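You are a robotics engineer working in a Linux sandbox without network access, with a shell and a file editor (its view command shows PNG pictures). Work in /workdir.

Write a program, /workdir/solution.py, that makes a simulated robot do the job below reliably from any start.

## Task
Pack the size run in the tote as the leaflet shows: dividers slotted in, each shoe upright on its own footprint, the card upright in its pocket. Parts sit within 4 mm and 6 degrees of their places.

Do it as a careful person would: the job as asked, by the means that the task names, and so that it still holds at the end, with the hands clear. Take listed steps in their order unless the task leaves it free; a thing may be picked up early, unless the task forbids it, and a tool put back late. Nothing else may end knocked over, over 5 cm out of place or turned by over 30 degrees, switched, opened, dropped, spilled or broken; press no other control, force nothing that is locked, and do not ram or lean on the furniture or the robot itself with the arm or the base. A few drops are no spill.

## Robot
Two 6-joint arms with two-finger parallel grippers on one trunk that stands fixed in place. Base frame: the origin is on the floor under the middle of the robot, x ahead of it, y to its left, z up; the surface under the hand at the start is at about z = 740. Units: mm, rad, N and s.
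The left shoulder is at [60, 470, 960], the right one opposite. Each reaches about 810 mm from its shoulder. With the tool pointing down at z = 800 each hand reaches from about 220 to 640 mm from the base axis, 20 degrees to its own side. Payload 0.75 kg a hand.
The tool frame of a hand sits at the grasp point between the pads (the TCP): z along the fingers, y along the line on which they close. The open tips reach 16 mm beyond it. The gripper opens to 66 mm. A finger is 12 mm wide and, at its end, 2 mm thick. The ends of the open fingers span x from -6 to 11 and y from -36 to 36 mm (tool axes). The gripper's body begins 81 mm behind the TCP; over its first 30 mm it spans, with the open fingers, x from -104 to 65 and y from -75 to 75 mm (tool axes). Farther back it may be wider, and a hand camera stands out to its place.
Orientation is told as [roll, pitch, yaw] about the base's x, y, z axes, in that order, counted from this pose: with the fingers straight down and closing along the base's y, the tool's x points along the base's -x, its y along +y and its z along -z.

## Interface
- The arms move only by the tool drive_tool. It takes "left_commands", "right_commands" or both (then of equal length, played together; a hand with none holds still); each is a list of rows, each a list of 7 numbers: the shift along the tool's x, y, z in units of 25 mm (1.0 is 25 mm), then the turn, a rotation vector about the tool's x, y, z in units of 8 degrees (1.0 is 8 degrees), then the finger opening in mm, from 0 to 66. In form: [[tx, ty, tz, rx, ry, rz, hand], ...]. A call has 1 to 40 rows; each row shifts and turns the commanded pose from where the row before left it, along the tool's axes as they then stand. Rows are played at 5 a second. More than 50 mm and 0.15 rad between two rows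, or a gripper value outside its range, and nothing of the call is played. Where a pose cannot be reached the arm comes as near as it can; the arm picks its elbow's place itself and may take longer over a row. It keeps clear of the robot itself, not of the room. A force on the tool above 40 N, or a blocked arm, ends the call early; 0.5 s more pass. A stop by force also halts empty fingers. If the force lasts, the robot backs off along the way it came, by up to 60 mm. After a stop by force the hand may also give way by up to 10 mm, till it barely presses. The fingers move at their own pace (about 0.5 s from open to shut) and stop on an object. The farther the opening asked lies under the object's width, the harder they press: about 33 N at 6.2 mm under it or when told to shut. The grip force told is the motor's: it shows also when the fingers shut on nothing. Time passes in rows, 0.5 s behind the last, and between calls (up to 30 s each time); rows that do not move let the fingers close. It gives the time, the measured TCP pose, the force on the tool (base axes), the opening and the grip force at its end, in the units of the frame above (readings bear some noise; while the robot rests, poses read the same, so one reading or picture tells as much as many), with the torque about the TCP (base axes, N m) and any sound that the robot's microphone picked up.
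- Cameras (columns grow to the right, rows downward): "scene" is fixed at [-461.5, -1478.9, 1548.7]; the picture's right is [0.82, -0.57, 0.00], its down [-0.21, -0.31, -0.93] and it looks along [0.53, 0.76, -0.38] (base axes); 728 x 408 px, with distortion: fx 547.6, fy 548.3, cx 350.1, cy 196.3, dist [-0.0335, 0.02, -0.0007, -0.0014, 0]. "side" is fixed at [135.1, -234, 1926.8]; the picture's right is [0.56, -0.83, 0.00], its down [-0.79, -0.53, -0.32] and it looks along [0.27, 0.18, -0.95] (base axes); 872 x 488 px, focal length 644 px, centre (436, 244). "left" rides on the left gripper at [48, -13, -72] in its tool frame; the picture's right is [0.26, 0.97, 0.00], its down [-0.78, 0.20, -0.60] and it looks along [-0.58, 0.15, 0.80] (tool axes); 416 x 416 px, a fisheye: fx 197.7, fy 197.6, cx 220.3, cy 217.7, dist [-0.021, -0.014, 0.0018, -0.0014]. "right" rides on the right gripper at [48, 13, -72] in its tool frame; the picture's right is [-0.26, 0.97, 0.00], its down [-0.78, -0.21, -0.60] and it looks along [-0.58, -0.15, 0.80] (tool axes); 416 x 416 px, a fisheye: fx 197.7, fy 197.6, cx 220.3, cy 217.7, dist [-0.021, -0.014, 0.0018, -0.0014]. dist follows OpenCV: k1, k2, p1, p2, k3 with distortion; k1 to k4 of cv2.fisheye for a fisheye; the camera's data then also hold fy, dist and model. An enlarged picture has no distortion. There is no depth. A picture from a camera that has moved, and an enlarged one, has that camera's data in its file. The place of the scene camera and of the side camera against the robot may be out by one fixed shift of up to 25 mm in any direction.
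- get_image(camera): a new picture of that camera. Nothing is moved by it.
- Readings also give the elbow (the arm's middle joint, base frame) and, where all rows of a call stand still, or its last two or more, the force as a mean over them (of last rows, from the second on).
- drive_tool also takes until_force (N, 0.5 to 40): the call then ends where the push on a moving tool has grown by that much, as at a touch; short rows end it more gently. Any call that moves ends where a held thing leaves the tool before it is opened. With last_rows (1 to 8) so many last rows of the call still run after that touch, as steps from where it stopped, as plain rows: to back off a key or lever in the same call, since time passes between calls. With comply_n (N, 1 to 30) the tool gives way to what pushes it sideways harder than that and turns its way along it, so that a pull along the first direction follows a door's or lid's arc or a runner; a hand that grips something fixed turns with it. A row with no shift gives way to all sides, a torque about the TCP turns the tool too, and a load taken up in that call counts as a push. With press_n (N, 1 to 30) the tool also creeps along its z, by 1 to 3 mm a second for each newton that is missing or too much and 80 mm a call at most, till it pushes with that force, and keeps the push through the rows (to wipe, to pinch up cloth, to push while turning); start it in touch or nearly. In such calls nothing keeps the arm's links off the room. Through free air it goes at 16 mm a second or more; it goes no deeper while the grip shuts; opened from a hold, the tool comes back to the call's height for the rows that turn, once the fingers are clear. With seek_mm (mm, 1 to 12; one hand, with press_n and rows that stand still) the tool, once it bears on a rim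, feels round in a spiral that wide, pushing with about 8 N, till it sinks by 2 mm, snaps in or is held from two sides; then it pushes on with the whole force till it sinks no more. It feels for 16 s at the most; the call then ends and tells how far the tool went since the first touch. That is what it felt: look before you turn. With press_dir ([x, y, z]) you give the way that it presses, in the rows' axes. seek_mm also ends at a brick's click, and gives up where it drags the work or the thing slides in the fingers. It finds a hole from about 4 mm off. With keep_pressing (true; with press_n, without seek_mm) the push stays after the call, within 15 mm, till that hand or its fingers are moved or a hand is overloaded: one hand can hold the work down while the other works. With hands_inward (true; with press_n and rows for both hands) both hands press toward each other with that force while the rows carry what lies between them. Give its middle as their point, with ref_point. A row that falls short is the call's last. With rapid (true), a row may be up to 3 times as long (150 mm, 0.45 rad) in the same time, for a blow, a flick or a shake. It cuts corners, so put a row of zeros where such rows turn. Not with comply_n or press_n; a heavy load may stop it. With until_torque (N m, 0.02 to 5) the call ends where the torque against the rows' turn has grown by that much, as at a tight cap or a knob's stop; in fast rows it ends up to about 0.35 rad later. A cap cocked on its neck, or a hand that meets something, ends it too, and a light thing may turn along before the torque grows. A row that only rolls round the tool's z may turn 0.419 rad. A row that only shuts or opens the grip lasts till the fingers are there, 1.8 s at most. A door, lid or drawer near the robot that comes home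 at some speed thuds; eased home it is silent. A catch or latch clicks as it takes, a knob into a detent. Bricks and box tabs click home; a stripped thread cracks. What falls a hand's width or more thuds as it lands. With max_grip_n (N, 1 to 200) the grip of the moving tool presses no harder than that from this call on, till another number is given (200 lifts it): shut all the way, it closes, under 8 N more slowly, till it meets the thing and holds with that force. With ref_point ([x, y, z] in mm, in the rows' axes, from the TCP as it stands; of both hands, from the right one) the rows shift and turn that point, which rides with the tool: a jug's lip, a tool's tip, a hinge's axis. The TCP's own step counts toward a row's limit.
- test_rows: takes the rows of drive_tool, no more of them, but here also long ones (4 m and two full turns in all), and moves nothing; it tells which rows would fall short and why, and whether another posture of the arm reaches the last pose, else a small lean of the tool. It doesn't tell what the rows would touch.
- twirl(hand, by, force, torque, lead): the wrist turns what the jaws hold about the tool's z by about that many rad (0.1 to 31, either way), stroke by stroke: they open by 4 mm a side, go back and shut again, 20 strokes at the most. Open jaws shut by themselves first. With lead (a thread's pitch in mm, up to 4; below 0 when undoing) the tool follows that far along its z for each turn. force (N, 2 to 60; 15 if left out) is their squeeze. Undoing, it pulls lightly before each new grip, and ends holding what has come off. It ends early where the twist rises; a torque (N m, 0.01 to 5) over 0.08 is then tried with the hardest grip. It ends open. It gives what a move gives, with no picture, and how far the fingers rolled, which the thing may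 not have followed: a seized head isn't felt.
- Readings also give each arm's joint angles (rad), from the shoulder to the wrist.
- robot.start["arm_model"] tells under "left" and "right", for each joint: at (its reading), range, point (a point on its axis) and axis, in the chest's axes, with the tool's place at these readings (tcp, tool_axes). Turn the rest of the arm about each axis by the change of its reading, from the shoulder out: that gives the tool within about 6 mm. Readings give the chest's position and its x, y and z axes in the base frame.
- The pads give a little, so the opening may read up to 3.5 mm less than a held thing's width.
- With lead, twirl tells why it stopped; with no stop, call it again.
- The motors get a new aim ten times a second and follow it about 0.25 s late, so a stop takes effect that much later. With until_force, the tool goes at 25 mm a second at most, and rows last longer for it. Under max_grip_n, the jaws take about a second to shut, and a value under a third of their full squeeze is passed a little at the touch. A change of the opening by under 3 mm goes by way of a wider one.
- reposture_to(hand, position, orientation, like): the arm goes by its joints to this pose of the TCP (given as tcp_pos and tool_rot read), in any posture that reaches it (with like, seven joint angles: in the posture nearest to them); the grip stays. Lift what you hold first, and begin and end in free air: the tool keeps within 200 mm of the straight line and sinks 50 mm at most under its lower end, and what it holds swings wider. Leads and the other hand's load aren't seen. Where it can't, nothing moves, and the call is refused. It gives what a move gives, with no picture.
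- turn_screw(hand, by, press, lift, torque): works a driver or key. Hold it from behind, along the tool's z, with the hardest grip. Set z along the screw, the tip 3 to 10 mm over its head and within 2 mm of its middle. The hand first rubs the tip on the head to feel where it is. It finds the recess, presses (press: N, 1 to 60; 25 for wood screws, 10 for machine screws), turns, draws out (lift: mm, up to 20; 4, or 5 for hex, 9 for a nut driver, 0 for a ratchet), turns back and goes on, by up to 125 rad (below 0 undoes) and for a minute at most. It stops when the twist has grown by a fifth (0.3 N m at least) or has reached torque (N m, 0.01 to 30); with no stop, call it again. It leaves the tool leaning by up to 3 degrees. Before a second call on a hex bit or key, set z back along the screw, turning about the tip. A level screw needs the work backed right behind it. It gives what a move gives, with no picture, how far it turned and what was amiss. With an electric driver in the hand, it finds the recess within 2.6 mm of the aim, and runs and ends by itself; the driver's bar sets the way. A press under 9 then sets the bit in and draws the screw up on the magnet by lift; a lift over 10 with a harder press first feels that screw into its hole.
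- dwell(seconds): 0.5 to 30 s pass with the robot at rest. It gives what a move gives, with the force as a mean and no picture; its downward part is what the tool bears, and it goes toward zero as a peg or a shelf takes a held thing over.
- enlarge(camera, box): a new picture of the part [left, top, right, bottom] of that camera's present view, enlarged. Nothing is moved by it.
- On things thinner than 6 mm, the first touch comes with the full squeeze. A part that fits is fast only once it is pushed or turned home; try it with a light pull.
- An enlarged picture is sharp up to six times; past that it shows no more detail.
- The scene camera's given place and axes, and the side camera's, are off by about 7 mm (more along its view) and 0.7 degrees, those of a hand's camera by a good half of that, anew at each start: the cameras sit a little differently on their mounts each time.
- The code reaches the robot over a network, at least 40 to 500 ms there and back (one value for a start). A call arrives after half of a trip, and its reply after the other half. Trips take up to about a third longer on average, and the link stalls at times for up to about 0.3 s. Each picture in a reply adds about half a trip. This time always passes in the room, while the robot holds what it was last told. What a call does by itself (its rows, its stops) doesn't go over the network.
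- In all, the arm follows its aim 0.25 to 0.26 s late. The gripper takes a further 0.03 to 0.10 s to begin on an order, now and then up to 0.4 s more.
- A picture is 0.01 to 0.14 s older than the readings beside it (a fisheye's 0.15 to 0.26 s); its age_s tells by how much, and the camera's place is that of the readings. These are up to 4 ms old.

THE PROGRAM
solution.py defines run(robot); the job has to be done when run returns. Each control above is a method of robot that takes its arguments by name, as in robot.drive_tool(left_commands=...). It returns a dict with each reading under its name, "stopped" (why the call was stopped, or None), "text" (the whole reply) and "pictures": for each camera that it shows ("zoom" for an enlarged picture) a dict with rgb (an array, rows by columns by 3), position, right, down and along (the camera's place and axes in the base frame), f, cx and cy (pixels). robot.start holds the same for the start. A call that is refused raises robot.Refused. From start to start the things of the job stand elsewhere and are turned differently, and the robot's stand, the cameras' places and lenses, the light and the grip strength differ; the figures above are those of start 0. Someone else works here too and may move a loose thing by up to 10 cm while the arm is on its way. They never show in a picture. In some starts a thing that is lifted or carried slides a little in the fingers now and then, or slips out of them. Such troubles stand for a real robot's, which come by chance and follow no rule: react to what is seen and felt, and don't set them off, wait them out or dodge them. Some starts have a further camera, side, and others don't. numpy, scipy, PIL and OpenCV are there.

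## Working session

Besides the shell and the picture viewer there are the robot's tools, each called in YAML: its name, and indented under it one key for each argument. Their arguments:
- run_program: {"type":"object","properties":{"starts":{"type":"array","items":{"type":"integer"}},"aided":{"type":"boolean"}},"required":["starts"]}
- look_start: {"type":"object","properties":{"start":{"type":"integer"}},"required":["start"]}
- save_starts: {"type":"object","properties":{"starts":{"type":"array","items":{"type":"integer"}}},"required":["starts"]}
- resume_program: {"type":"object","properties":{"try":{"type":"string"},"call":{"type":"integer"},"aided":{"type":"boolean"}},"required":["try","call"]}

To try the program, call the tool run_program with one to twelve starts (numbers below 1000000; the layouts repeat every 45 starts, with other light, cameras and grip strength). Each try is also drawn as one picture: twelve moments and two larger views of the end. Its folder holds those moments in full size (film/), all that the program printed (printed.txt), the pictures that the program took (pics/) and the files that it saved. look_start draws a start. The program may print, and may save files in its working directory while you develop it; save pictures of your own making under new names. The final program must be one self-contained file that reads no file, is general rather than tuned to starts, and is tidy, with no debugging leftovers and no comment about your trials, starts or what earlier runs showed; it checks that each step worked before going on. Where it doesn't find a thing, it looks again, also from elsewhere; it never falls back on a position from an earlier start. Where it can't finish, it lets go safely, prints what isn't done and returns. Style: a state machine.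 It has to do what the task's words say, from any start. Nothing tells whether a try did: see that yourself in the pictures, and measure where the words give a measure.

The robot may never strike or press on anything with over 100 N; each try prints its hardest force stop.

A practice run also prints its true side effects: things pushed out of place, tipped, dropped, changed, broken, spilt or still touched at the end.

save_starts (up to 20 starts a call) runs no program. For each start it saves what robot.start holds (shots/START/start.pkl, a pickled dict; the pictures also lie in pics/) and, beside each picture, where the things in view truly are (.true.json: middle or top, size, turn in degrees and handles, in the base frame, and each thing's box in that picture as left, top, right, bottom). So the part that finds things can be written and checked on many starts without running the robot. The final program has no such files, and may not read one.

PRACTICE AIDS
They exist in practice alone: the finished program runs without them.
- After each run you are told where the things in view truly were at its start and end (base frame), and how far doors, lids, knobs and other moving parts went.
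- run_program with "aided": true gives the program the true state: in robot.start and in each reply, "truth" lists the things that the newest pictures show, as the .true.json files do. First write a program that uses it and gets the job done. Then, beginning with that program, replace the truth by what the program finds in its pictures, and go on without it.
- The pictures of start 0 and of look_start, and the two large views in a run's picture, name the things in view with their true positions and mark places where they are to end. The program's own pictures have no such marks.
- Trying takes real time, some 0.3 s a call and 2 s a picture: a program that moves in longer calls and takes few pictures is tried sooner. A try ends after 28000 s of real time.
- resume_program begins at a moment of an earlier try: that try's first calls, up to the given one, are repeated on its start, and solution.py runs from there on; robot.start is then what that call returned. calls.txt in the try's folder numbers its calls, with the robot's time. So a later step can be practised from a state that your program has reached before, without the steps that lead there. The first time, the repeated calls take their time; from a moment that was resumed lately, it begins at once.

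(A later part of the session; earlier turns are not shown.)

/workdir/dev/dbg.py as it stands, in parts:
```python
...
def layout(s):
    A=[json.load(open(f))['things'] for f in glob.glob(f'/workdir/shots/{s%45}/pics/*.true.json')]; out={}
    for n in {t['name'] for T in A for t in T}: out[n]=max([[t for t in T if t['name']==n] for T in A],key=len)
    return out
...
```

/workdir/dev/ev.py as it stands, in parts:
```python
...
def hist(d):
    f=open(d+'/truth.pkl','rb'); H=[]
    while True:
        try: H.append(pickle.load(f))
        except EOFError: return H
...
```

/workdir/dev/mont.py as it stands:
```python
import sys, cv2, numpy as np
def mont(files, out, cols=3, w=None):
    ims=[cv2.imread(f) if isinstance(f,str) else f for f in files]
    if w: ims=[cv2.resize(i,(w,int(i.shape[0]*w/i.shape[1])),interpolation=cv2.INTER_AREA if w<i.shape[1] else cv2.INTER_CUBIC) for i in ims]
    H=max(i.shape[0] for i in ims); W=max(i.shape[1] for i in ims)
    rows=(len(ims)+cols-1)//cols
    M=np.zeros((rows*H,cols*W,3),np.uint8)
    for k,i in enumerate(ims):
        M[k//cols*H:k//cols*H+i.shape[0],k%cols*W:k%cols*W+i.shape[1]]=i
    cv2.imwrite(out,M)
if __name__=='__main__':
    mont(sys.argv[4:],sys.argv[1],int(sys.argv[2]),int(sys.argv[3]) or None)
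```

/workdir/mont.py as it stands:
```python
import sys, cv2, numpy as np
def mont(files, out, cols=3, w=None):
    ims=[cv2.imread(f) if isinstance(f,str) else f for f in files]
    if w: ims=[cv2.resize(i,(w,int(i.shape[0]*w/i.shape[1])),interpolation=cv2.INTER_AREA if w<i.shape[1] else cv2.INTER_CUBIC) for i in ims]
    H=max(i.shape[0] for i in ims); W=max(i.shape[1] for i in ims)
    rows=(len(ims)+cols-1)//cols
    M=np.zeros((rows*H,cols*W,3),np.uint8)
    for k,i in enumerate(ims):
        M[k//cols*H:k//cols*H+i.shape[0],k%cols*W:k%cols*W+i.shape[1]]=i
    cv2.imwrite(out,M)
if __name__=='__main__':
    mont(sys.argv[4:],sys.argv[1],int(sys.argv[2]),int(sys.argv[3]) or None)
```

```bash
cd /workdir && cat dev/src/80_job.py; cat dev/log.py
```

```text
# ---------------------------------------------------------------- the job

PATIENCE = 24                               # plans and troubles in a row that bring no part to its place
SWEEPS = [[(x, y * side, -0.15, 0) for side in (-1, 1) for x, y in ((-70, 290), (70, 290), (70, 490), (-70, 490))],
          [(x, y * side, -0.3, -0.3 * side) for side in (1, -1) for y in (90, 380, 600) for x in (-130, 130)]]


def apart(one, two):
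    """The distance and the angle, in degrees, between two poses."""
    return np.linalg.norm(to_vector(inverse(one) @ two).reshape(2, 3), axis=1) / (1, DEG)


class Job:
    """The state machine. Each state is a method that returns the next one, or raises Trouble."""

    def __init__(self, robot):
        self.bench, self.troubles = Bench(robot), (Trouble, robot.Refused)
        self.stands = rack, card_stand = [Body(RACK), Body(CARD_STAND)]
        across = turn_z(-90 * DEG)
        dividers = [Board(f"{name} divider", LONG_DIVIDER, BROWN, shift(0, side * CELL_WIDTH, FLOOR), 18, rack, side - 0.5)
                    for name, side in (("right", -1), ("middle", 0), ("left", 1))]
        dividers.append(Board("cross divider", CROSS_DIVIDER, WHITE, shift(z=FLOOR) @ across, 16, rack, 1.5))
        self.shoes = [Shoe(index) for index in range(8)]
        self.card = Board("card", SIZE_CARD, CARD, shift(-HALF_LENGTH - 1.8, 0, POCKET_FLOOR) @ across, 10, card_stand, 0)
        self.parts = dividers + self.shoes + [self.card]
        self.bench.things += self.stands + self.parts
        self.leg = self.source = self.focus = None
        self.calibrated, self.unsorted = False, []
        self.patience, self.progress = PATIENCE, 0

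    def run(self):
        state = self.begin
        while state:
            LOG('==', state.__name__, self.leg and self.leg.part.name)
            try:
                state = state()
            except self.troubles as trouble:
                LOG('TROUBLE', trouble)
                print(f"{state.__name__}: {trouble}")
                self.patience -= 1
                state = self.recover if self.patience > 0 else self.finish

    # helpers

    @property
    def waiting(self):
        return [part for part in self.parts if not part.packed]

    @property
    def goal(self):
        return self.bench.tote.pose @ self.leg.goal

    def group(self, thing):
        """The thing, with the stand that it is in and all else that is in that stand."""
        stand = thing if thing in self.stands else thing.stand
        others = [stand] + [part for part in self.parts if part.stand is stand] if stand else []
        return [thing] + [other for other in others if other is not thing]

    def forget(self, thing):
        self.focus = thing.pose[:3, 3]
        for body in self.group(thing):
            body.pose = None

    def fit_standing(self, thing, views):
        group = self.group(thing)
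        return refine(views, group, self.bench.standing(*group), ON_TABLE, shift(*thing.pose[:3, 3]))

    def refit(self, part, view):
        """Brings the pose of a waiting part up to date; returns by how much it changed."""
        fit = self.fit_standing(part, [view])
        LOG('  refit', part.name, round(fit.quality, 2), fit.matched, fit.vector / spread(1, 1), TRUE(self, part, fit.pose), view=view, bodies=moved(self.group(part), fit.pose), others=self.bench.standing(*self.group(part)))
        if fit.quality < 0.4:
            self.forget(part)
            raise Trouble(f"the {part.name} is not where it was")
        change = apart(part.pose, fit.pose)
        move(self.group(part), fit.pose)
        return change

    def review(self, views, things):
        """Checks the poses of waiting things against the views; returns whether all of them are still there."""
        for thing in things:
            near = best_views(views, thing.pose[:3, 3], 1)
            fit = self.fit_standing(thing, near) if near else None
            if fit and fit.expected > 50:
                LOG('  review', getattr(thing, 'name', 'stand'), round(fit.quality, 2), fit.expected, fit.vector / spread(1, 1))
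                if fit.quality < 0.28:
                    self.forget(thing)
                elif fit.quality > 0.55 and (apart(thing.pose, fit.pose) > (8, 6)).any():
                    move(self.group(thing), fit.pose)
        return all(thing.pose is not None for thing in things)

    def loose_things(self):
        return self.stands + [part for part in self.waiting if part.stand is None]

    def seek(self, thing, views):
        """Searches the views for a stand with its boards, or for a part on its own."""
        group = self.group(thing)
        model = [Body(body.mesh, np.eye(4) if body is thing else body.slot) for body in group]
        fit = find(views, model, self.bench.standing(), BROWN if thing in self.stands else thing.material, [np.eye(4)])
        for body, copy in zip(group, moved(model, fit.pose) if fit else []):
            body.pose = copy.pose

    def measure_load(self, arm, sigma):
        """Measures with both cameras how the hand holds its load."""
        held, others = arm.carried(), self.bench.standing()
        corners = np.array(list(itertools.product((-40, 40), (-40, 40), [0])))
        views = self.bench.look_with_both(arm, np.vstack([held[0].points, *(held[0].points[:, None] * (1, 1, 0) + corners)]))
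        pivot = frame(held[0].pose[:3, :3], (arm.tool @ inverse(FINGERTIPS))[:3, 3])
        fit = refine(views, held, others, sigma, pivot)
        if fit.quality < 0.6:
            rough = refine(views[1:], held, others, spread(8, 10), pivot)
            fit = max(fit, refine(views, moved(held, rough.pose), others, spread(3, 3), pivot), key=lambda fit: fit.closeness)
        LOG('  load', arm.load.name, round(fit.quality, 2), fit.matched, fit.vector / spread(1, 1), fit.sigma / spread(1, 1), TRUE(self, arm.load, fit.pose), views=views, bodies=[Body(arm.load.mesh, fit.pose), self.bench.tote], others=others)
        if fit.quality < 0.4:
            arm.slipped = arm.gap < 0.1
            raise Trouble(f"the {arm.load.name} is not to be seen in the hand")
        arm.hold = inverse(arm.tool) @ fit.pose

    def measure_placed(self, part, views):
        """Measures a part that was put down, and notes whether it is at its place."""
        sigma = spread((3, 3, 2), 2) if isinstance(part, Shoe) else spread((1, 1, 3), (0.3, 1, 0.3))
        fit = refine(views, [part], self.bench.standing(), sigma)
        LOG('  check', part.name, round(fit.quality, 2), fit.matched, fit.vector / spread(1, 1), fit.sigma / spread(1, 1), TRUE(self, part, fit.pose), views=views, bodies=[Body(part.mesh, fit.pose)], others=self.bench.standing(part))
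        if fit.quality < 0.4:
            part.packed = False
            self.forget(part)
            raise Trouble(f"the {part.name} is not where it was put")
        part.pose = fit.pose
        return min((apart(self.bench.tote.pose @ part.place @ turn, fit.pose) for turn in part.turns), key=sum)

    def hover(self, arm, goal):
        """Brings the load over this pose."""
        tool = goal @ inverse(arm.hold)
        tool = shift(z=CRUISE + 4 - goal[2, 3]) @ tool
        self.bench.travel(arm, [arm.nearest(shift(z=more) @ tool) for more in (12, 30, 60)])
        arm.slide(tool)

    # states

    def begin(self):
        for arm in self.bench.arms:
            arm.take_command()
        return self.calibrate

    def calibrate(self):
        for arm in self.bench.arms[::-1]:
            self.bench.calibrate(arm)
        self.bench.confirm(self.bench.arms[1])
        self.calibrated = True
        return self.survey

    def survey(self):
        """Finds the things whose place is not known: first near the last trouble, then all over the table."""
        near = [] if self.focus is None else [[(*self.focus[:2], -0.15, 0), (*self.focus[:2], -0.7, 0)]]
        self.focus, views = None, []
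        for stations in near + SWEEPS:
            fresh = []
            for x, y, *slant in stations:
                with contextlib.suppress(NoWay):
                    fresh.append(self.bench.view_of(np.array([x, y, 0]), np.r_[slant, 1], [340]))
            views += fresh
            LOG('survey', views=fresh)
            self.review(fresh, [thing for thing in self.loose_things() if thing.pose is not None])
            self.unsorted += [pair for pair in zip(self.shoes[::2], self.shoes[1::2])
                              if pair not in self.unsorted and all(shoe.pose is None for shoe in pair)]
            for thing in self.loose_things():
                if thing.pose is None:
                    self.seek(thing, views)
            if all(part.pose is not None for part in self.waiting):
                break
        if self.waiting and self.waiting[0].pose is None:
            self.patience -= PATIENCE // 3
            raise Trouble(f"the {self.waiting[0].name} is not to be found")
        return self.tell_feet

    def tell_feet(self):
        """Looks closely at each pair to tell its left shoe from its right."""
        for pair in [pair for pair in self.unsorted if all(shoe.pose is not None for shoe in pair)]:
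            votes = []
            for shoe, twin in (pair, pair[::-1]):
                view = self.bench.view_of(shoe.points.mean(0), UP, [230, 280], shoe.points)
                self.refit(shoe, view)
                own, mirrored = (Fit([view], [Body(mesh, shoe.pose)], self.bench.standing(shoe), ON_TABLE, (1.5, 1))
                                 for mesh in (shoe.mesh, twin.mesh))
                votes.append(own.closeness - mirrored.closeness)
            LOG('feet', np.array(votes))
            if sum(votes) < 0:
                pair[0].pose, pair[1].pose = pair[1].pose, pair[0].pose
            self.unsorted.remove(pair)
        return self.plan

    def plan(self):
        SAVE(self)
        waiting = self.waiting
        if len(self.parts) - len(waiting) > self.progress:
            self.patience, self.progress = PATIENCE, len(self.parts) - len(waiting)
        self.patience -= 1
        if self.patience < 0:
            return self.finish
        if not waiting:
            return self.inspect
        if waiting[0].pose is None:
            return self.survey
        self.leg = next_leg(self.bench, waiting)
        LOG('plan 0', self.leg.part.name, DESCRIBE(self.leg))
        return self.pick

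    def pick(self):
        bench, part, arm, grasp = self.bench, self.leg.part, self.leg.arm, self.leg.grasp
        self.focus = part.pose[:3, 3]
        lift = CRUISE + 4 - apply(part.pose @ grasp, hand_cloud(OPEN))[:, 2].min()
        bench.park(bench.other(arm))
        bench.travel(arm, [arm.nearest(shift(z=lift + more) @ part.pose @ grasp) for more in (45, 10, 70)], OPEN)
        view = bench.look(arm)
        change = self.refit(part, view)
        if not self.review([view], [thing for thing in self.loose_things() if thing.pose is not None
                                    and thing not in self.group(part) and apart(thing.pose, part.pose)[0] < 160]):
            return self.survey
        if (change > (12, 8)).any():
            return self.plan
        arm.slide(shift(z=lift) @ part.pose @ grasp)
        if (self.refit(part, bench.look(arm)) > (5, 4)).any():
            return self.plan
        tool = part.pose @ grasp
        arm.slide(shift(z=lift - 5) @ tool, opening=self.leg.opening)
        arm.lower(tool, 10, 2.5)
        arm.settle(tool, 1.2)
        arm.grip(0)
        LOG('  gap', arm.gap, part.width)
        if not arm.feels(part):
            raise Trouble(f"the fingers have missed the {part.name}")
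        arm.load, arm.hold, arm.slipped = part, inverse(arm.tool) @ part.pose, False
        self.source, part.stand = (part.pose, part.stand), None
        arm.rise(CRUISE)
        return self.hand_over if self.leg.taker else self.carry

    def hand_over(self):
        bench, part, giver, leg = self.bench, self.leg.part, self.leg.arm, self.leg.taker
        taker = leg.arm
        bench.park(taker)
        bench.travel(giver, [giver.nearest(self.goal @ inverse(giver.hold))])
        bench.face(taker, giver.carried()[0].points.mean(0), np.array([-1, 0.3 * taker.sign, 0.8]), [280, 340])
        self.measure_load(giver, spread((3, 2, 3), (2, 4, 1.5)))
        tool = giver.tool @ giver.hold @ leg.grasp
        bench.travel(taker, [taker.nearest(tool @ BACK_OFF)], part.opening)
        try:
            taker.slide(tool @ shift(z=-25))
            taker.slide(tool)
            taker.settle(tool, 1.0)
            taker.grip(0)
            LOG('  gap', taker.gap, giver.gap)
            if not taker.feels(part):
                raise Trouble(f"the fingers have missed the {part.name}")
            taker.load, taker.hold, taker.slipped = part, inverse(taker.tool) @ giver.tool @ giver.hold, False
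            giver.load, self.leg = None, leg
        finally:
            empty = giver if taker.load else taker
            empty.grip(part.opening)
            empty.slide(empty.tool @ BACK_OFF)
        return self.carry

    def carry(self):
        """Brings the part over its goal and measures it there, with the other arm looking on."""
        bench, part, arm = self.bench, self.leg.part, self.leg.arm
        watcher = bench.other(arm)
        bench.park(watcher)
        self.hover(arm, self.goal)
        directions = [(-0.1, watcher.sign, 0.9), (-0.6, 0.6 * watcher.sign, 1), (-1, 0.4 * watcher.sign, 1)]
        if part.mesh in (CROSS_DIVIDER, SIZE_CARD):
            directions.reverse()
        bench.face(watcher, arm.carried()[0].points.mean(0) - 30 * UP, np.array(directions[self.leg.tries % 3]), [280, 340, 420])
        self.measure_load(arm, spread((3, 2, 3), (3, 4, 2)))
        return self.insert if isinstance(part, Board) else self.set_down

    def insert(self):
        """Slots a board in corner first. The card also feels its way along the tote's wall."""
        arm, part = self.leg.arm, self.leg.part
        mouth, wall = (POCKET_TOP, self.bench.tote.pose[:3, 0]) if part is self.card else (RIM, np.zeros(3))

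        def tool(along, height, tilt=12.0, press=0.0):
            """With the low corner at this height and the other one tilt higher."""
            tilted = shift(part.half + along) @ turn_y(tilt / 2 / part.half) @ shift(-part.half)
            return shift(*wall * press + UP * (height - self.goal[2, 3])) @ self.goal @ tilted @ inverse(arm.hold)

        arm.slide(tool(-3, RIM + 12, press=-4))
        arm.lower(tool(-3, RIM + 5, press=-4), 10)
        self.measure_load(arm, spread(1.5, 1.0))
        arm.lower(tool(-3, mouth + 3, press=-4), 6, 2.0)
        arm.settle(tool(-3, mouth + 3, press=2), 1.2)
        arm.lower(tool(-3, mouth - 5, press=2), 6, 2.0)
        arm.ease_to(tool(1.2, mouth - 5, press=2), 0)
        arm.ease_to(tool(1.2, mouth - 6, 0, press=2), 0)
        LOG('  level', arm.force, TRUE(self, part, arm.tool @ arm.hold))
        arm.lower(tool(0.5, mouth - 16, 0, press=1), 6, 2.0)
        arm.lower(tool(0, self.goal[2, 3], 0, press=1), 10)
        self.measure_load(arm, spread((1.5, 1.5, 3), (1, 2, 1)))
        arm.lower(tool(0, self.goal[2, 3] + 1, 0), 6)
        return self.release

    def set_down(self):
        arm = self.leg.arm
        arm.lower(shift(z=14) @ self.goal @ inverse(arm.hold), 10, 4.0)
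        self.measure_load(arm, spread(2, 1.5))
        tool = self.goal @ inverse(arm.hold)
        arm.lower(shift(z=5) @ tool, 10, 2.0)
        arm.settle(tool, 0.9)
        arm.lower(tool, 6)
        return self.release

    def put_back(self):
        """Returns the part to where it was taken from."""
        arm, (pose, stand) = self.leg.arm, self.source
        self.bench.park(self.bench.other(arm))
        self.hover(arm, pose)
        arm.lower(pose @ inverse(arm.hold), 8, 1.5)
        arm.load.pose, arm.load.stand, arm.load, self.focus = pose, stand, None, pose[:3, 3]
        return self.recover

    def release(self):
        arm, part = self.leg.arm, self.leg.part
        part.pose, arm.load, self.focus = self.goal, None, self.goal[:3, 3]
        part.pose[2, 3] = min(part.pose[2, 3], part.place[2, 3])
        arm.grip(part.width + 8)
        arm.rise(CRUISE + 30)
        arm.grip(OPEN)
        return self.check

    def check(self):
        """Measures the part that was let go; unless it is well within its place, it will be taken again."""
        part = self.leg.part
        miss = self.measure_placed(part, self.bench.look_with_both(self.leg.arm, np.vstack([part.points - 40, part.points + 40])))
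        leniency = 1 if isinstance(part, Board) else min((PATIENCE - self.patience) / 8, 1)
        part.packed = (miss < np.array([2.0, 3.5]) + 1.4 * leniency).all()
        LOG('  miss', miss, part.packed)
        return self.plan

    def inspect(self):
        """Looks over the packed tote once more, from both sides."""
        bench, views = self.bench, []
        for arm in bench.arms:
            bench.park(bench.other(arm))
            for x, slant in ((-110, -0.6), (70, -0.1)):
                bench.face(arm, apply(bench.tote.pose, (x, 70 * arm.sign, 30)), np.array([slant, 0, 1]), [230, 280])
                views.append(bench.look(arm))
        bench.tie(views, bench.standing())
        for part in self.parts:
            part.packed = (self.measure_placed(part, best_views(views, part.pose[:3, 3], 3)) < (3.7, 5.5)).all()
            LOG('  final', part.name, part.packed, apart(bench.tote.pose @ part.place, part.pose))
        return self.plan if self.waiting else self.finish

    def recover(self):
        """Brings both hands into free air after a trouble, and finds the state to go on from."""
        bench = self.bench
        for arm in bench.arms:
            if arm.load and (arm.slipped or not arm.feels(arm.load)):
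                arm.load.pose = arm.tool @ arm.hold
                self.forget(arm.load)
                arm.load = None
            if not arm.load and not arm.opening:
                arm.grip(arm.gap + 8)
            arm.rise(CRUISE)
        if not self.calibrated:
            return self.calibrate
        if bench.tote_lost:
            bench.regain_tote(min(bench.arms, key=lambda arm: bool(arm.load)))
        if not any(arm.load for arm in bench.arms):
            return self.survey
        self.leg.tries += 1
        if self.leg.tries % 8 > (1 if isinstance(self.leg.part, Shoe) else 5):
            return self.put_back
        return self.hand_over if self.leg.taker else self.carry

    def finish(self):
        """Lays down what a hand may still hold, draws both arms back and reports."""
        for arm in self.bench.arms:
            with contextlib.suppress(*self.troubles):
                if arm.load:
                    arm.lower(shift(z=-arm.carried()[0].points[:, 2].min()) @ arm.tool, 8)
            with contextlib.suppress(*self.troubles):
                arm.load = None
                arm.grip(arm.gap + 8)
                arm.rise(CRUISE + 30)
                self.bench.park(arm)
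        print("Not packed: " + ", ".join(part.name for part in self.waiting) if self.waiting else "The tote is packed.")


def run(robot):
    Job(robot).run()


# ---- development logging (not part of the final program)
import pickle, time, os, sys, traceback
np.set_printoptions(precision=2, suppress=True, linewidth=220)
_T0=time.time(); _N=[0]; _ST={'t':0,'calls':0,'truth':None}
_VI=View.__init__
def _vi(self,picture,pose,gains):
    _VI(self,picture,pose,gains); self.picture=picture; self.truth=_ST['truth']
View.__init__=_vi
def _meshname(m):
    for k,v in globals().items():
        if v is m: return k
    for i,v in enumerate(globals().get('SHOES',[])):
        if v is m: return f'SHOES[{i}]'
def _pk(bs): return [(_meshname(b.mesh),np.array(b.pose)) for b in bs]
def LOG(*a,view=None,views=(),bodies=(),others=()):
    tag=''
    views=[view] if view is not None else list(views)
    if views:
        os.makedirs('v',exist_ok=True); tag=f'[v{_N[0]}]'
        pickle.dump(dict(text=' '.join(map(str,a)),views=[dict(picture=v.picture,pose=v.pose,gains=v.gains,covers=_pk(v.covers),truth=v.truth) for v in views],bodies=_pk(bodies),others=_pk(others)),open(f'v/{_N[0]}.pkl','wb')); _N[0]+=1
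    with open('log.txt','a') as f: print(f"{_ST['calls']} {_ST['t']:.0f}s",*a,tag,file=f)
class _Spy:
    def __init__(s,r): s.r=r; s.start=r.start; s.Refused=r.Refused; _ST['truth']=r.start.get('truth')
    def __getattr__(s,n):
        def f(**k):
            t=time.time(); r=getattr(s.r,n)(**k); _ST['calls']+=1; _ST['t']=r.get('t',_ST['t']); _ST['truth']=r.get('truth'); _ST['sim']=_ST.get('sim',0)+time.time()-t
            if r.get('truth'):
                with open('truth.pkl','ab') as g: pickle.dump((_ST['calls'],_ST['t'],n,r['truth']),g)
            extra=[l for l in r['text'].split('\n') if l and not l.startswith(('t:','left_','right_','chest','left joints','right joints','stops so far'))]
            if n not in('get_image','enlarge') and extra: LOG('   !',' | '.join(extra)[:260])
            return r
        return f
_run=run
def run(robot):
    try: _run(_Spy(robot))
    finally: LOG('END real',round(time.time()-_T0),'sim',round(_ST.get('sim',0)),'cpu',round(time.process_time()))
def DESCRIBE(leg):
    g=leg.grasp@inverse(FINGERTIPS); z=g[:3,2]
    return f"[{leg.arm.side} at {g[:3,3].round()} pitch {np.arctan2(z[0],-z[2])/DEG:.0f} roll {np.arcsin(z[1])/DEG:.0f} flip {int(g[1,1]<0)} -> {leg.goal[:3,3].round()} {heading(leg.goal)/DEG:.0f} {DESCRIBE(leg.taker) if leg.taker else ''}]"
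def TRUE(job,part,pose):
    T=_ST['truth']
    if not T: return ''
    for t in T:
        if 'tote' in t['name']: _ST['o']=np.array([t['centre'][0]+3.5,t['centre'][1],740])
    if 'o' not in _ST: return ''
    P=part.mesh.points; c=apply(pose,[0,0,P[:,2].max()/2 if isinstance(part,Board) else 37.5*P[:,2].max()/76.3])
    C=[t for t in T if t['name'].endswith(part.name.split()[-1])]
    if not C: return 'true?'
    t=min(C,key=lambda t:np.linalg.norm(t['centre']-_ST['o']-c))
    return f"est {c.round(1)} {heading(pose)/DEG:.1f} {lean(pose)/DEG:.1f} true {t['centre']-_ST['o']} {t['yaw']+90*('shoe' in t['name'])} {t['tilt']}"
class _P(pickle.Pickler):
    def persistent_id(s,o):
        if isinstance(o,_Spy): return 'robot'
        if isinstance(o,Mesh): return _meshname(o)
        if isinstance(o,type) and o.__name__ in globals() and globals()[o.__name__] is o and o.__module__==Job.__module__: return o.__name__
def SAVE(job):
    os.makedirs('s',exist_ok=True)
    with open(f"s/{_ST['calls']}.pkl",'wb') as f: _P(f).dump((job,_ST.get('o')))
def run(robot):
    spy=_Spy(robot)
    try:
        if robot.start.get('t',1)>0:
            name,call=open('/workdir/dev/resume.txt').read().split()
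            class U(pickle.Unpickler):
                def persistent_load(s,i): return spy if i=='robot' else eval(i)
            job,o=U(open(f'/workdir/runs/{name}/s/{call}.pkl','rb')).load(); _ST['calls']=int(call)
            if o is not None: _ST['o']=o
            Job.begin=lambda s:s.plan
            job.run()
        else: _run(spy)
    except Exception: LOG(traceback.format_exc()); print(traceback.format_exc()[-500:])
    finally: LOG('END real',round(time.time()-_T0),'sim',round(_ST.get('sim',0)),'cpu',round(time.process_time()))
```

```bash
cd /workdir && cat dev/dbg.py dev/show.py dev/ed.py dev/ev.py; ls runs | tail -20; df -h . | tail -1
```

```text
import sys,glob,pickle,time,os
sys.path.insert(0,'/workdir/dev')
for _f in sorted(glob.glob('/workdir/dev/src/*.py')): exec(compile(open(_f).read(),_f,'exec'))
from mont import mont
np.set_printoptions(precision=2,suppress=True,linewidth=200)
PAL=np.array([[255,120,190],[255,220,0],[0,200,90],[255,0,0],[140,80,20],[70,90,200],[255,200,255],[0,0,0],[255,255,255],[230,230,180],[170,160,130],[90,90,90]],np.uint8)
def picpose(p): return frame(Rotation.from_matrix(np.array([p['right'],p['down'],p['along']]).T).as_matrix(),p['position'])
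def overlay(view,bodies,others=(),k=2,reach=2,gamma=.8):
    im=cv2.resize((255*np.clip(view.rgb[...,::-1]/255,0,1)**gamma).astype(np.uint8),None,fx=k,fy=k,interpolation=cv2.INTER_CUBIC)
    for b in bodies:
        P,A,M,M2=view.outline(b,list(bodies)+[o for o in others if not any(o is x for x in bodies)])
        if not len(P): continue
        off,found=view.find_borders(P,A,M,M2,reach*max(1,round(view.f/200)))
        for uv,o,f in zip(view.pixels(P),off,found):
            cv2.circle(im,tuple(np.rint(((uv+.5)*k-.5)*16).astype(int)),18,(0,0,255) if not f else (0,255,0) if abs(o)<.8*max(1,view.f/200)**.5 else (255,255,0),-1,cv2.LINE_AA,4)
    return im
def labels(view,k=2): return cv2.resize(PAL[view.shares.argmax(2)][...,::-1],None,fx=k,fy=k,interpolation=cv2.INTER_NEAREST)
def floor_gains(pic,pose,tote):
    v=View(pic,pose,[1,1,1]); P,A,M,M2=v.outline(tote,[]); off,found=v.find_borders(P,A,M,M2,3); k=found&(M<4)
    t=np.median(tint(v.colours((unit(P)+A*4/v.f)[None])[0])[k],0); d=np.exp((TINTS[BLUE]-t)*1.06); return np.array([d[0],1,d[1]])
def LOG(*a,**k):
    if a[0]=="find": print("   ",a[1],[f[0] for f in a[3]],*a[4:])
    else: print(*a)
def rundir(r): return sorted(glob.glob(f'/workdir/runs/*{r}'))[-1] if isinstance(r,str) else sorted(glob.glob(f'/workdir/runs/*_start{r}'))[-1]
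def unpk(l): return [Body(eval(n),p) for n,p in l if n]
def load(r,n):
    d=pickle.load(open(f'{rundir(r)}/v/{n}.pkl','rb')); V=[]
    for x in d['views']:
        v=View(x['picture'],x['pose'],x['gains']); v.covers=unpk(x['covers']); v.truth=x['truth']; v.picture=x['picture']; V.append(v)
    return V,unpk(d['bodies']),unpk(d['others']),d['text']
def grid(ims,cols,w=None,out='/workdir/tmp/a.png'):
    w=w or ims[0].shape[1]; ims=[cv2.resize(i,(w,w),interpolation=cv2.INTER_AREA) for i in ims]; ims+=[ims[0]*0]*(-len(ims)%cols)
    cv2.imwrite(out,np.vstack([np.hstack(ims[i:i+cols]) for i in range(0,len(ims),cols)]))
import json
def layout(s):
    A=[json.load(open(f))['things'] for f in glob.glob(f'/workdir/shots/{s%45}/pics/*.true.json')]; out={}
    for n in {t['name'] for T in A for t in T}: out[n]=max([[t for t in T if t['name']==n] for T in A],key=len)
    return out
import types
def snap(r,call):
    class U(pickle.Unpickler):
        def persistent_load(s,i): return types.SimpleNamespace(Refused=KeyError) if i=='robot' else eval(i)
        def find_class(s,m,n): return KeyError if n=='Refused' else super().find_class(m,n)
    return U(open(f'{rundir(r)}/s/{call}.pkl','rb')).load()[0]
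exec('def DESCRIBE'+open('/workdir/dev/log.py').read().split('def DESCRIBE')[1].split('def TRUE')[0])
from dbg import *
# show.py cols width run:n[l|r][.k] n ...
ims=[]
for n in sys.argv[3:]:
    if ':' in n: r,n=n.split(':')
    n,_,k=n.partition('.'); V,B,O,t=load(r,n.rstrip('lr'))
    for v in ([V[int(k)]] if k else V):
        im=labels(v) if n.endswith('l') else overlay(v,[] if n.endswith('r') else B,O); cv2.putText(im,n,(8,40),0,1.3,(255,255,255),3); ims.append(im)
grid(ims,int(sys.argv[1]),int(sys.argv[2]))
def edit(p,*pairs):
    p='/workdir/dev/src/'+p; s=open(p).read()
    for pr in pairs:
        if len(pr)==3:
            assert s.count(pr[0])==1,(p,pr[0],s.count(pr[0]))
            i=s.index(pr[0]); j=s.index(pr[1],i+1) if pr[1] else len(s); s=s[:i]+pr[2]+s[j:]
        else:
            assert s.count(pr[0])==1,(p,pr[0],s.count(pr[0])); s=s.replace(*pr)
    open(p,'w').write(s)
# truth before/after each slip-out
import sys,pickle,re,glob
def hist(d):
    f=open(d+'/truth.pkl','rb'); H=[]
    while True:
        try: H.append(pickle.load(f))
        except EOFError: return H
for d in sum([sorted(glob.glob('/workdir/runs/'+a)) for a in sys.argv[1:]],[]):
    L=open(d+'/log.txt').read().split('\n'); H=None; picks=0
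    for l in L:
        m=re.search(r'== pick (.*) $',l)
        if m: name=m.group(1)
        if re.search(r's   gap',l): picks+=1; t0=int(l.split()[1][:-1])
        if 'held thing left' in l and ' ! ' in l:
            c=int(l.split()[0]); print(d[-11:],'call',c,'pick no',picks,name,'after',int(l.split()[1][:-1])-t0,'s',re.search(r'row \d+',l).group(0))
            try: H=H or hist(d)
            except FileNotFoundError: continue
            key=' '.join(name.split()[-2:]) if 'shoe' in name else name.split()[-1]
            g=lambda h:[(t['centre'],t['yaw'],t['tilt']) for t in h[3] if t['name'].endswith(key)]
            b=[g(h) for h in H if h[0]<c and g(h)][-1]; seen=[]
            for h in H:
                if c<=h[0]<c+10:
                    for x in g(h):
                        if x not in seen and x not in b: seen.append(x)
            print('    before',b,'\n    after',seen)
    print(d[-11:],'picks',picks)
017_start4
018_start4
019_start0
019_start1
019_start2
019_start3
019_start5
019_start6
020_start11
020_start5
021_start5
022_start0
022_start1
022_start11
022_start13
022_start2
022_start3
022_start5
022_start7
023_start2
/dev/vda        252G  5.2G   76G   7% /
```

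View /workdir/start0/pics/000_side.png

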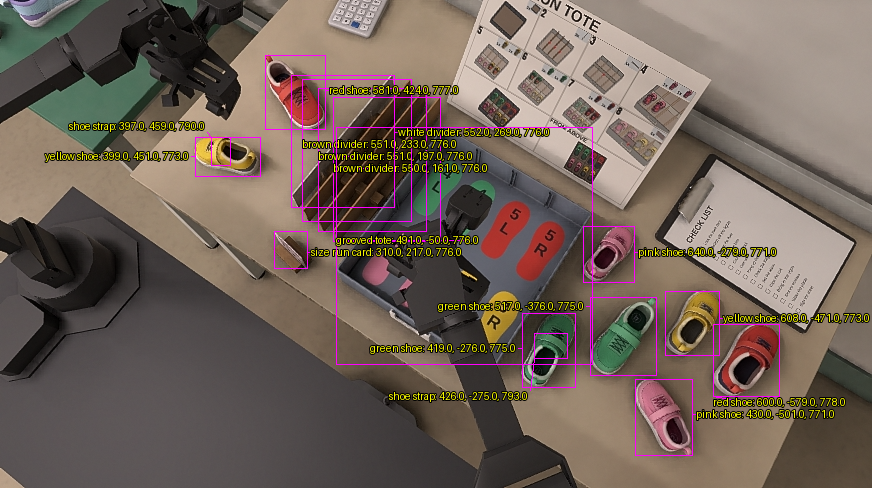

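```bash
cd /workdir/dev && cat > t30.py <<'E'
from dbg import *
names=set()
for s in range(20):
    L=layout(s); names|=set(L)
    t=[v for k,v in L.items() if 'tote' in k][0][0]['centre']; o=np.array([t[0]+3.5,t[1],740])
    print(s,t[:2],[(k,(np.array(v[0].get('centre',v[0].get('top')))-o).round().tolist(),v[0].get('size')) for k,v in L.items() if not any(w in k for w in('shoe','divider','tote','card'))])
print(names)
E
python3 t30.py; cat t25.py; ls /workdir
```

```text
0 [491.0, -50.0] []
# per material pair: share of border points that are found, and the tints on both sides
from dbg import *
import re,collections
N='PINK YELLOW GREEN RED BROWN BLUE CARD BLACK WHITE CREAM BEIGE ANY'.split()
S=collections.defaultdict(list)
for d in sorted(glob.glob('/workdir/runs/'+sys.argv[2])):
    for l in open(d+'/log.txt'):
        m=re.search(r'\[v(\d+)\]',l)
        if m and re.search(sys.argv[1],l) and float(re.search(r' ([01]\.\d+) ',l).group(1))>.3:
            V,B,O,t=load(d.split('/')[-1],m.group(1))
            for v in V:
                for b in B:
                    if b.mesh is TOTE: continue
                    P,A,M,M2=v.outline(b,B+O)
                    if not len(P): continue
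                    off,f=v.find_borders(P,A,M,M2,np.ceil(1.2*max(1,v.f/200))); T=tint(v.colours(unit(P)[:,None]+A[:,None]*np.array([-2,2])[:,None]/v.f))
                    for i in range(len(P)): S[(b.mesh is CARD_STAND,N[M[i]],N[M2[i]])].append(np.r_[f[i],f[i] and abs(off[i])<1.2*max(1,v.f/200)**.5,off[i],T[i].ravel()])
for k,a in sorted(S.items()):
    a=np.array(a)
    if len(a)>150: print(*k,len(a),a[:,:2].mean(0),np.median(a[a[:,0]>0,2]).round(2),np.median(a[:,3:],0),np.median(a[a[:,0]==0,3:],0) if a[:,0].mean()<.8 else '')
__pycache__
dev
mont.py
pics
runs
shots
solution.py
start0
tmp
  File "/workdir/dev/t30.py", line 5, in <module>
    t=[v for k,v in L.items() if 'tote' in k][0][0]['centre']; o=np.array([t[0]+3.5,t[1],740])
      ~~~~~~~~~~~~~~~~~~~~~~~~~~~~~~~~~~~~~~~^^^
IndexError: list index out of range
```

```bash
cd /workdir/runs && grep -n "TROUBLE" 022_start*/log.txt | cut -c1-170 | head -70
```

```text
022_start0/log.txt:322:381 552s TROUBLE the left green shoe is not where it was 
022_start0/log.txt:337:392 577s TROUBLE the left green shoe is not where it was 
022_start0/log.txt:362:418 624s TROUBLE the right arm finds no free way 
022_start0/log.txt:365:420 625s TROUBLE the right arm finds no free way 
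022_start0/log.txt:416:474 699s TROUBLE the right arm finds no free way 
022_start0/log.txt:419:476 701s TROUBLE the right arm finds no free way 
022_start0/log.txt:470:530 774s TROUBLE the right arm finds no free way 
022_start0/log.txt:473:532 776s TROUBLE the right arm finds no free way 
022_start0/log.txt:518:578 838s TROUBLE the left arm was stopped: stopped in row 9 (left hand): the held thing left the tool; the commanded pose is now the measured one 
022_start0/log.txt:541:603 880s TROUBLE the right arm finds no free way 
022_start0/log.txt:544:605 882s TROUBLE the right arm finds no free way 
022_start0/log.txt:593:656 951s TROUBLE the right arm finds no free way 
022_start0/log.txt:596:658 952s TROUBLE the right arm finds no free way 
022_start0/log.txt:642:706 1021s TROUBLE the right arm finds no free way 
022_start1/log.txt:279:334 458s TROUBLE the left green shoe is not where it was 
022_start1/log.txt:354:405 556s TROUBLE the right arm finds no free way 
022_start1/log.txt:357:407 558s TROUBLE the right arm finds no free way 
022_start1/log.txt:403:450 612s TROUBLE the right arm finds no free way 
022_start1/log.txt:406:452 614s TROUBLE the right arm finds no free way 
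022_start1/log.txt:449:492 667s TROUBLE the right arm finds no free way 
022_start1/log.txt:452:494 669s TROUBLE the right arm finds no free way 
022_start1/log.txt:510:549 737s TROUBLE the right arm finds no free way 
022_start1/log.txt:513:551 739s TROUBLE the right arm finds no free way 
022_start1/log.txt:557:592 793s TROUBLE the right arm finds no free way 
022_start1/log.txt:560:594 795s TROUBLE the right arm finds no free way 
022_start1/log.txt:604:635 849s TROUBLE the right arm finds no free way 
022_start1/log.txt:607:637 851s TROUBLE the right arm finds no free way 
022_start1/log.txt:651:678 905s TROUBLE the right arm finds no free way 
022_start1/log.txt:654:680 907s TROUBLE the right arm finds no free way 
022_start11/log.txt:354:420 704s TROUBLE the left arm finds no free way 
022_start11/log.txt:357:422 706s TROUBLE the left arm finds no free way 
022_start11/log.txt:394:460 769s TROUBLE the left arm finds no free way 
022_start11/log.txt:397:462 771s TROUBLE the left arm finds no free way 
022_start11/log.txt:439:504 840s TROUBLE the left arm finds no free way 
022_start11/log.txt:442:506 842s TROUBLE the left arm finds no free way 
022_start11/log.txt:466:532 875s TROUBLE the right hand meets something on its way down 
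022_start11/log.txt:490:559 905s TROUBLE the right hand meets something on its way down 
022_start11/log.txt:516:588 938s TROUBLE the right hand meets something on its way down 
022_start11/log.txt:551:626 978s TROUBLE the right hand meets something on its way down 
022_start11/log.txt:576:654 1009s TROUBLE the right hand meets something on its way down 
022_start11/log.txt:606:687 1045s TROUBLE the right hand meets something on its way down 
022_start11/log.txt:609:690 1054s TROUBLE the left arm finds no free way 
022_start11/log.txt:612:692 1056s TROUBLE the left arm finds no free way 
022_start11/log.txt:633:715 1086s TROUBLE the right hand meets something on its way down 
022_start11/log.txt:666:751 1125s TROUBLE the right hand meets something on its way down 
022_start11/log.txt:694:782 1159s TROUBLE the right hand meets something on its way down 
022_start11/log.txt:720:811 1190s TROUBLE the right hand meets something on its way down 
022_start11/log.txt:748:842 1224s TROUBLE the right hand meets something on its way down 
022_start11/log.txt:768:865 1249s TROUBLE the right hand meets something on its way down 
022_start13/log.txt:819:898 1342s TROUBLE the card is not where it was 
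022_start13/log.txt:831:909 1364s TROUBLE the card is not where it was 
022_start13/log.txt:967:1036 1547s TROUBLE the right hand meets something on its way down 
022_start13/log.txt:998:1071 1586s TROUBLE the right hand meets something on its way down 
022_start13/log.txt:1029:1106 1628s TROUBLE the right hand meets something on its way down 
022_start13/log.txt:1068:1149 1676s TROUBLE the right hand meets something on its way down 
022_start13/log.txt:1123:1210 1739s TROUBLE the right hand meets something on its way down 
022_start13/log.txt:1155:1246 1781s TROUBLE the right hand meets something on its way down 
022_start13/log.txt:1182:1277 1812s TROUBLE the right hand meets something on its way down 
022_start13/log.txt:1196:1294 1827s TROUBLE the right hand meets something on its way down 
022_start13/log.txt:1238:1339 1874s TROUBLE the right hand meets something on its way down 
022_start13/log.txt:1300:1406 1944s TROUBLE the right hand meets something on its way down 
022_start13/log.txt:1307:1414 1955s TROUBLE the right divider is not to be seen in the hand 
022_start13/log.txt:1323:1430 1982s TROUBLE the right divider is not to be seen in the hand 
022_start13/log.txt:1326:1433 1993s TROUBLE the right arm finds no free way 
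022_start13/log.txt:1329:1433 1993s TROUBLE the right arm finds no free way 
022_start13/log.txt:1332:1433 1993s TROUBLE the right arm finds no free way 
022_start13/log.txt:1335:1433 1993s TROUBLE the right arm finds no free way 
022_start13/log.txt:1338:1433 1993s TROUBLE the right arm finds no free way 
022_start13/log.txt:1341:1433 1993s TROUBLE the right arm finds no free way 
022_start13/log.txt:1344:1433 1993s TROUBLE the right arm finds no free way 
```

```bash
cd /workdir/dev && cat > t30.py <<'E'
import pickle,glob,numpy as np,json
from ev import hist
names={}
for d in sorted(glob.glob('/workdir/runs/02[23]*'))+sorted(glob.glob('/workdir/runs/019*')):
    try: H=hist(d)
    except Exception: continue
    A={}
    for h in H:
        for t in h[3]: A.setdefault(t['name'],t)
    t=[v for k,v in A.items() if 'tote' in k][0]['centre']; o=np.array([t[0]+3.5,t[1],740])
    print(d[-11:],t[:2],[(k,(np.array(v.get('centre',v.get('top',[0,0,0])))-o).round().tolist(),v.get('size'),v.get('yaw')) for k,v in A.items() if not any(w in k for w in('shoe','divider','tote','card'))])
E
python3 t30.py; sed -n 455,470p ../runs/022_start11/log.txt | cut -c1-220
```

```text
/022_start0 [491.0, -50.0] []
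/022_start1 [441.0, 0.0] []
022_start11 [541.0, -50.0] []
022_start13 [391.0, -150.0] [('clipboard', [336.0, -450.0, 9.0], [228.0, 320.0, 18.0], -3.0), ('calculator', [356.0, 500.0, 10.0], [100.0, 145.0, 20.0], -78.0)]
/022_start2 [441.0, -100.0] [('leaflet', [296.0, -37.0, 133.0], [420.0, 193.0, 265.0], -92.0), ('clipboard', [336.0, -450.0, 9.0], [228.0, 320.0, 18.0], -3.0)]
/022_start3 [492.0, 50.0] [('clipboard', [334.0, -450.0, 9.0], [228.0, 320.0, 18.0], -3.0), ('calculator', [354.0, 500.0, 10.0], [100.0, 145.0, 20.0], -78.0)]
/022_start5 [441.0, -50.0] []
/022_start7 [491.0, -100.0] [('calculator', [356.0, 500.0, 10.0], [100.0, 145.0, 20.0], -78.0)]
/019_start0 [491.0, -50.0] []
/019_start1 [441.0, 0.0] [('clipboard', [336.0, -450.0, 9.0], [228.0, 320.0, 18.0], -3.0)]
/019_start2 [441.0, -100.0] [('leaflet', [296.0, -37.0, 133.0], [420.0, 193.0, 265.0], -92.0), ('clipboard', [336.0, -450.0, 9.0], [228.0, 320.0, 18.0], -3.0)]
/019_start3 [492.0, 50.0] []
/019_start5 [441.0, -50.0] []
/019_start6 [441.0, -50.0] []
519 861s     lower 7 stray 1.0 lag -0.2 [0.1 1.1 3.7] 40.4 
520 862s     lower 0 stray 1.7 lag 5.9 [-5.4 -3.4  9.2] 40.4 
522 864s     settle 3.3 16.7 [-0.8 -1.3 -3.1] 
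523 865s     settle 2.2 8.3 [0.3 0.1 2. ] 
524 866s     settle 1.0 10.7 [ 4.5  5.9 -3.7] 
525 868s     lower 5 stray 1.5 lag 0.0 [0.4 1.8 8.8] 40.4 
526 869s     settle 1.9 5.4 [1.4 1.1 8.8] 
527 870s     settle 0.8 5.9 [-5.9 -8.6  8.1] 
528 871s     lower 0 stray 0.3 lag 6.1 [ -7.7 -11.2  13.7] 40.4 
530 873s     lower 5 stray 0.9 lag 0.9 [-0.4 -1.4  8.4] 40.4 
531 874s     lower 0 stray 1.5 lag 6.3 [-4.5 -5.3 10.4] 40.4 
532 875s TROUBLE the right hand meets something on its way down 
532 875s == recover left yellow shoe 
533 877s == put_back left yellow shoe 
536 881s     lower 80 stray 0.4 lag 0.4 [0.7 1.1 1.7] 40.4 
537 882s     lower 73 stray 1.0 lag -0.8 [-0.1  0.7  1.7] 40.4 
```

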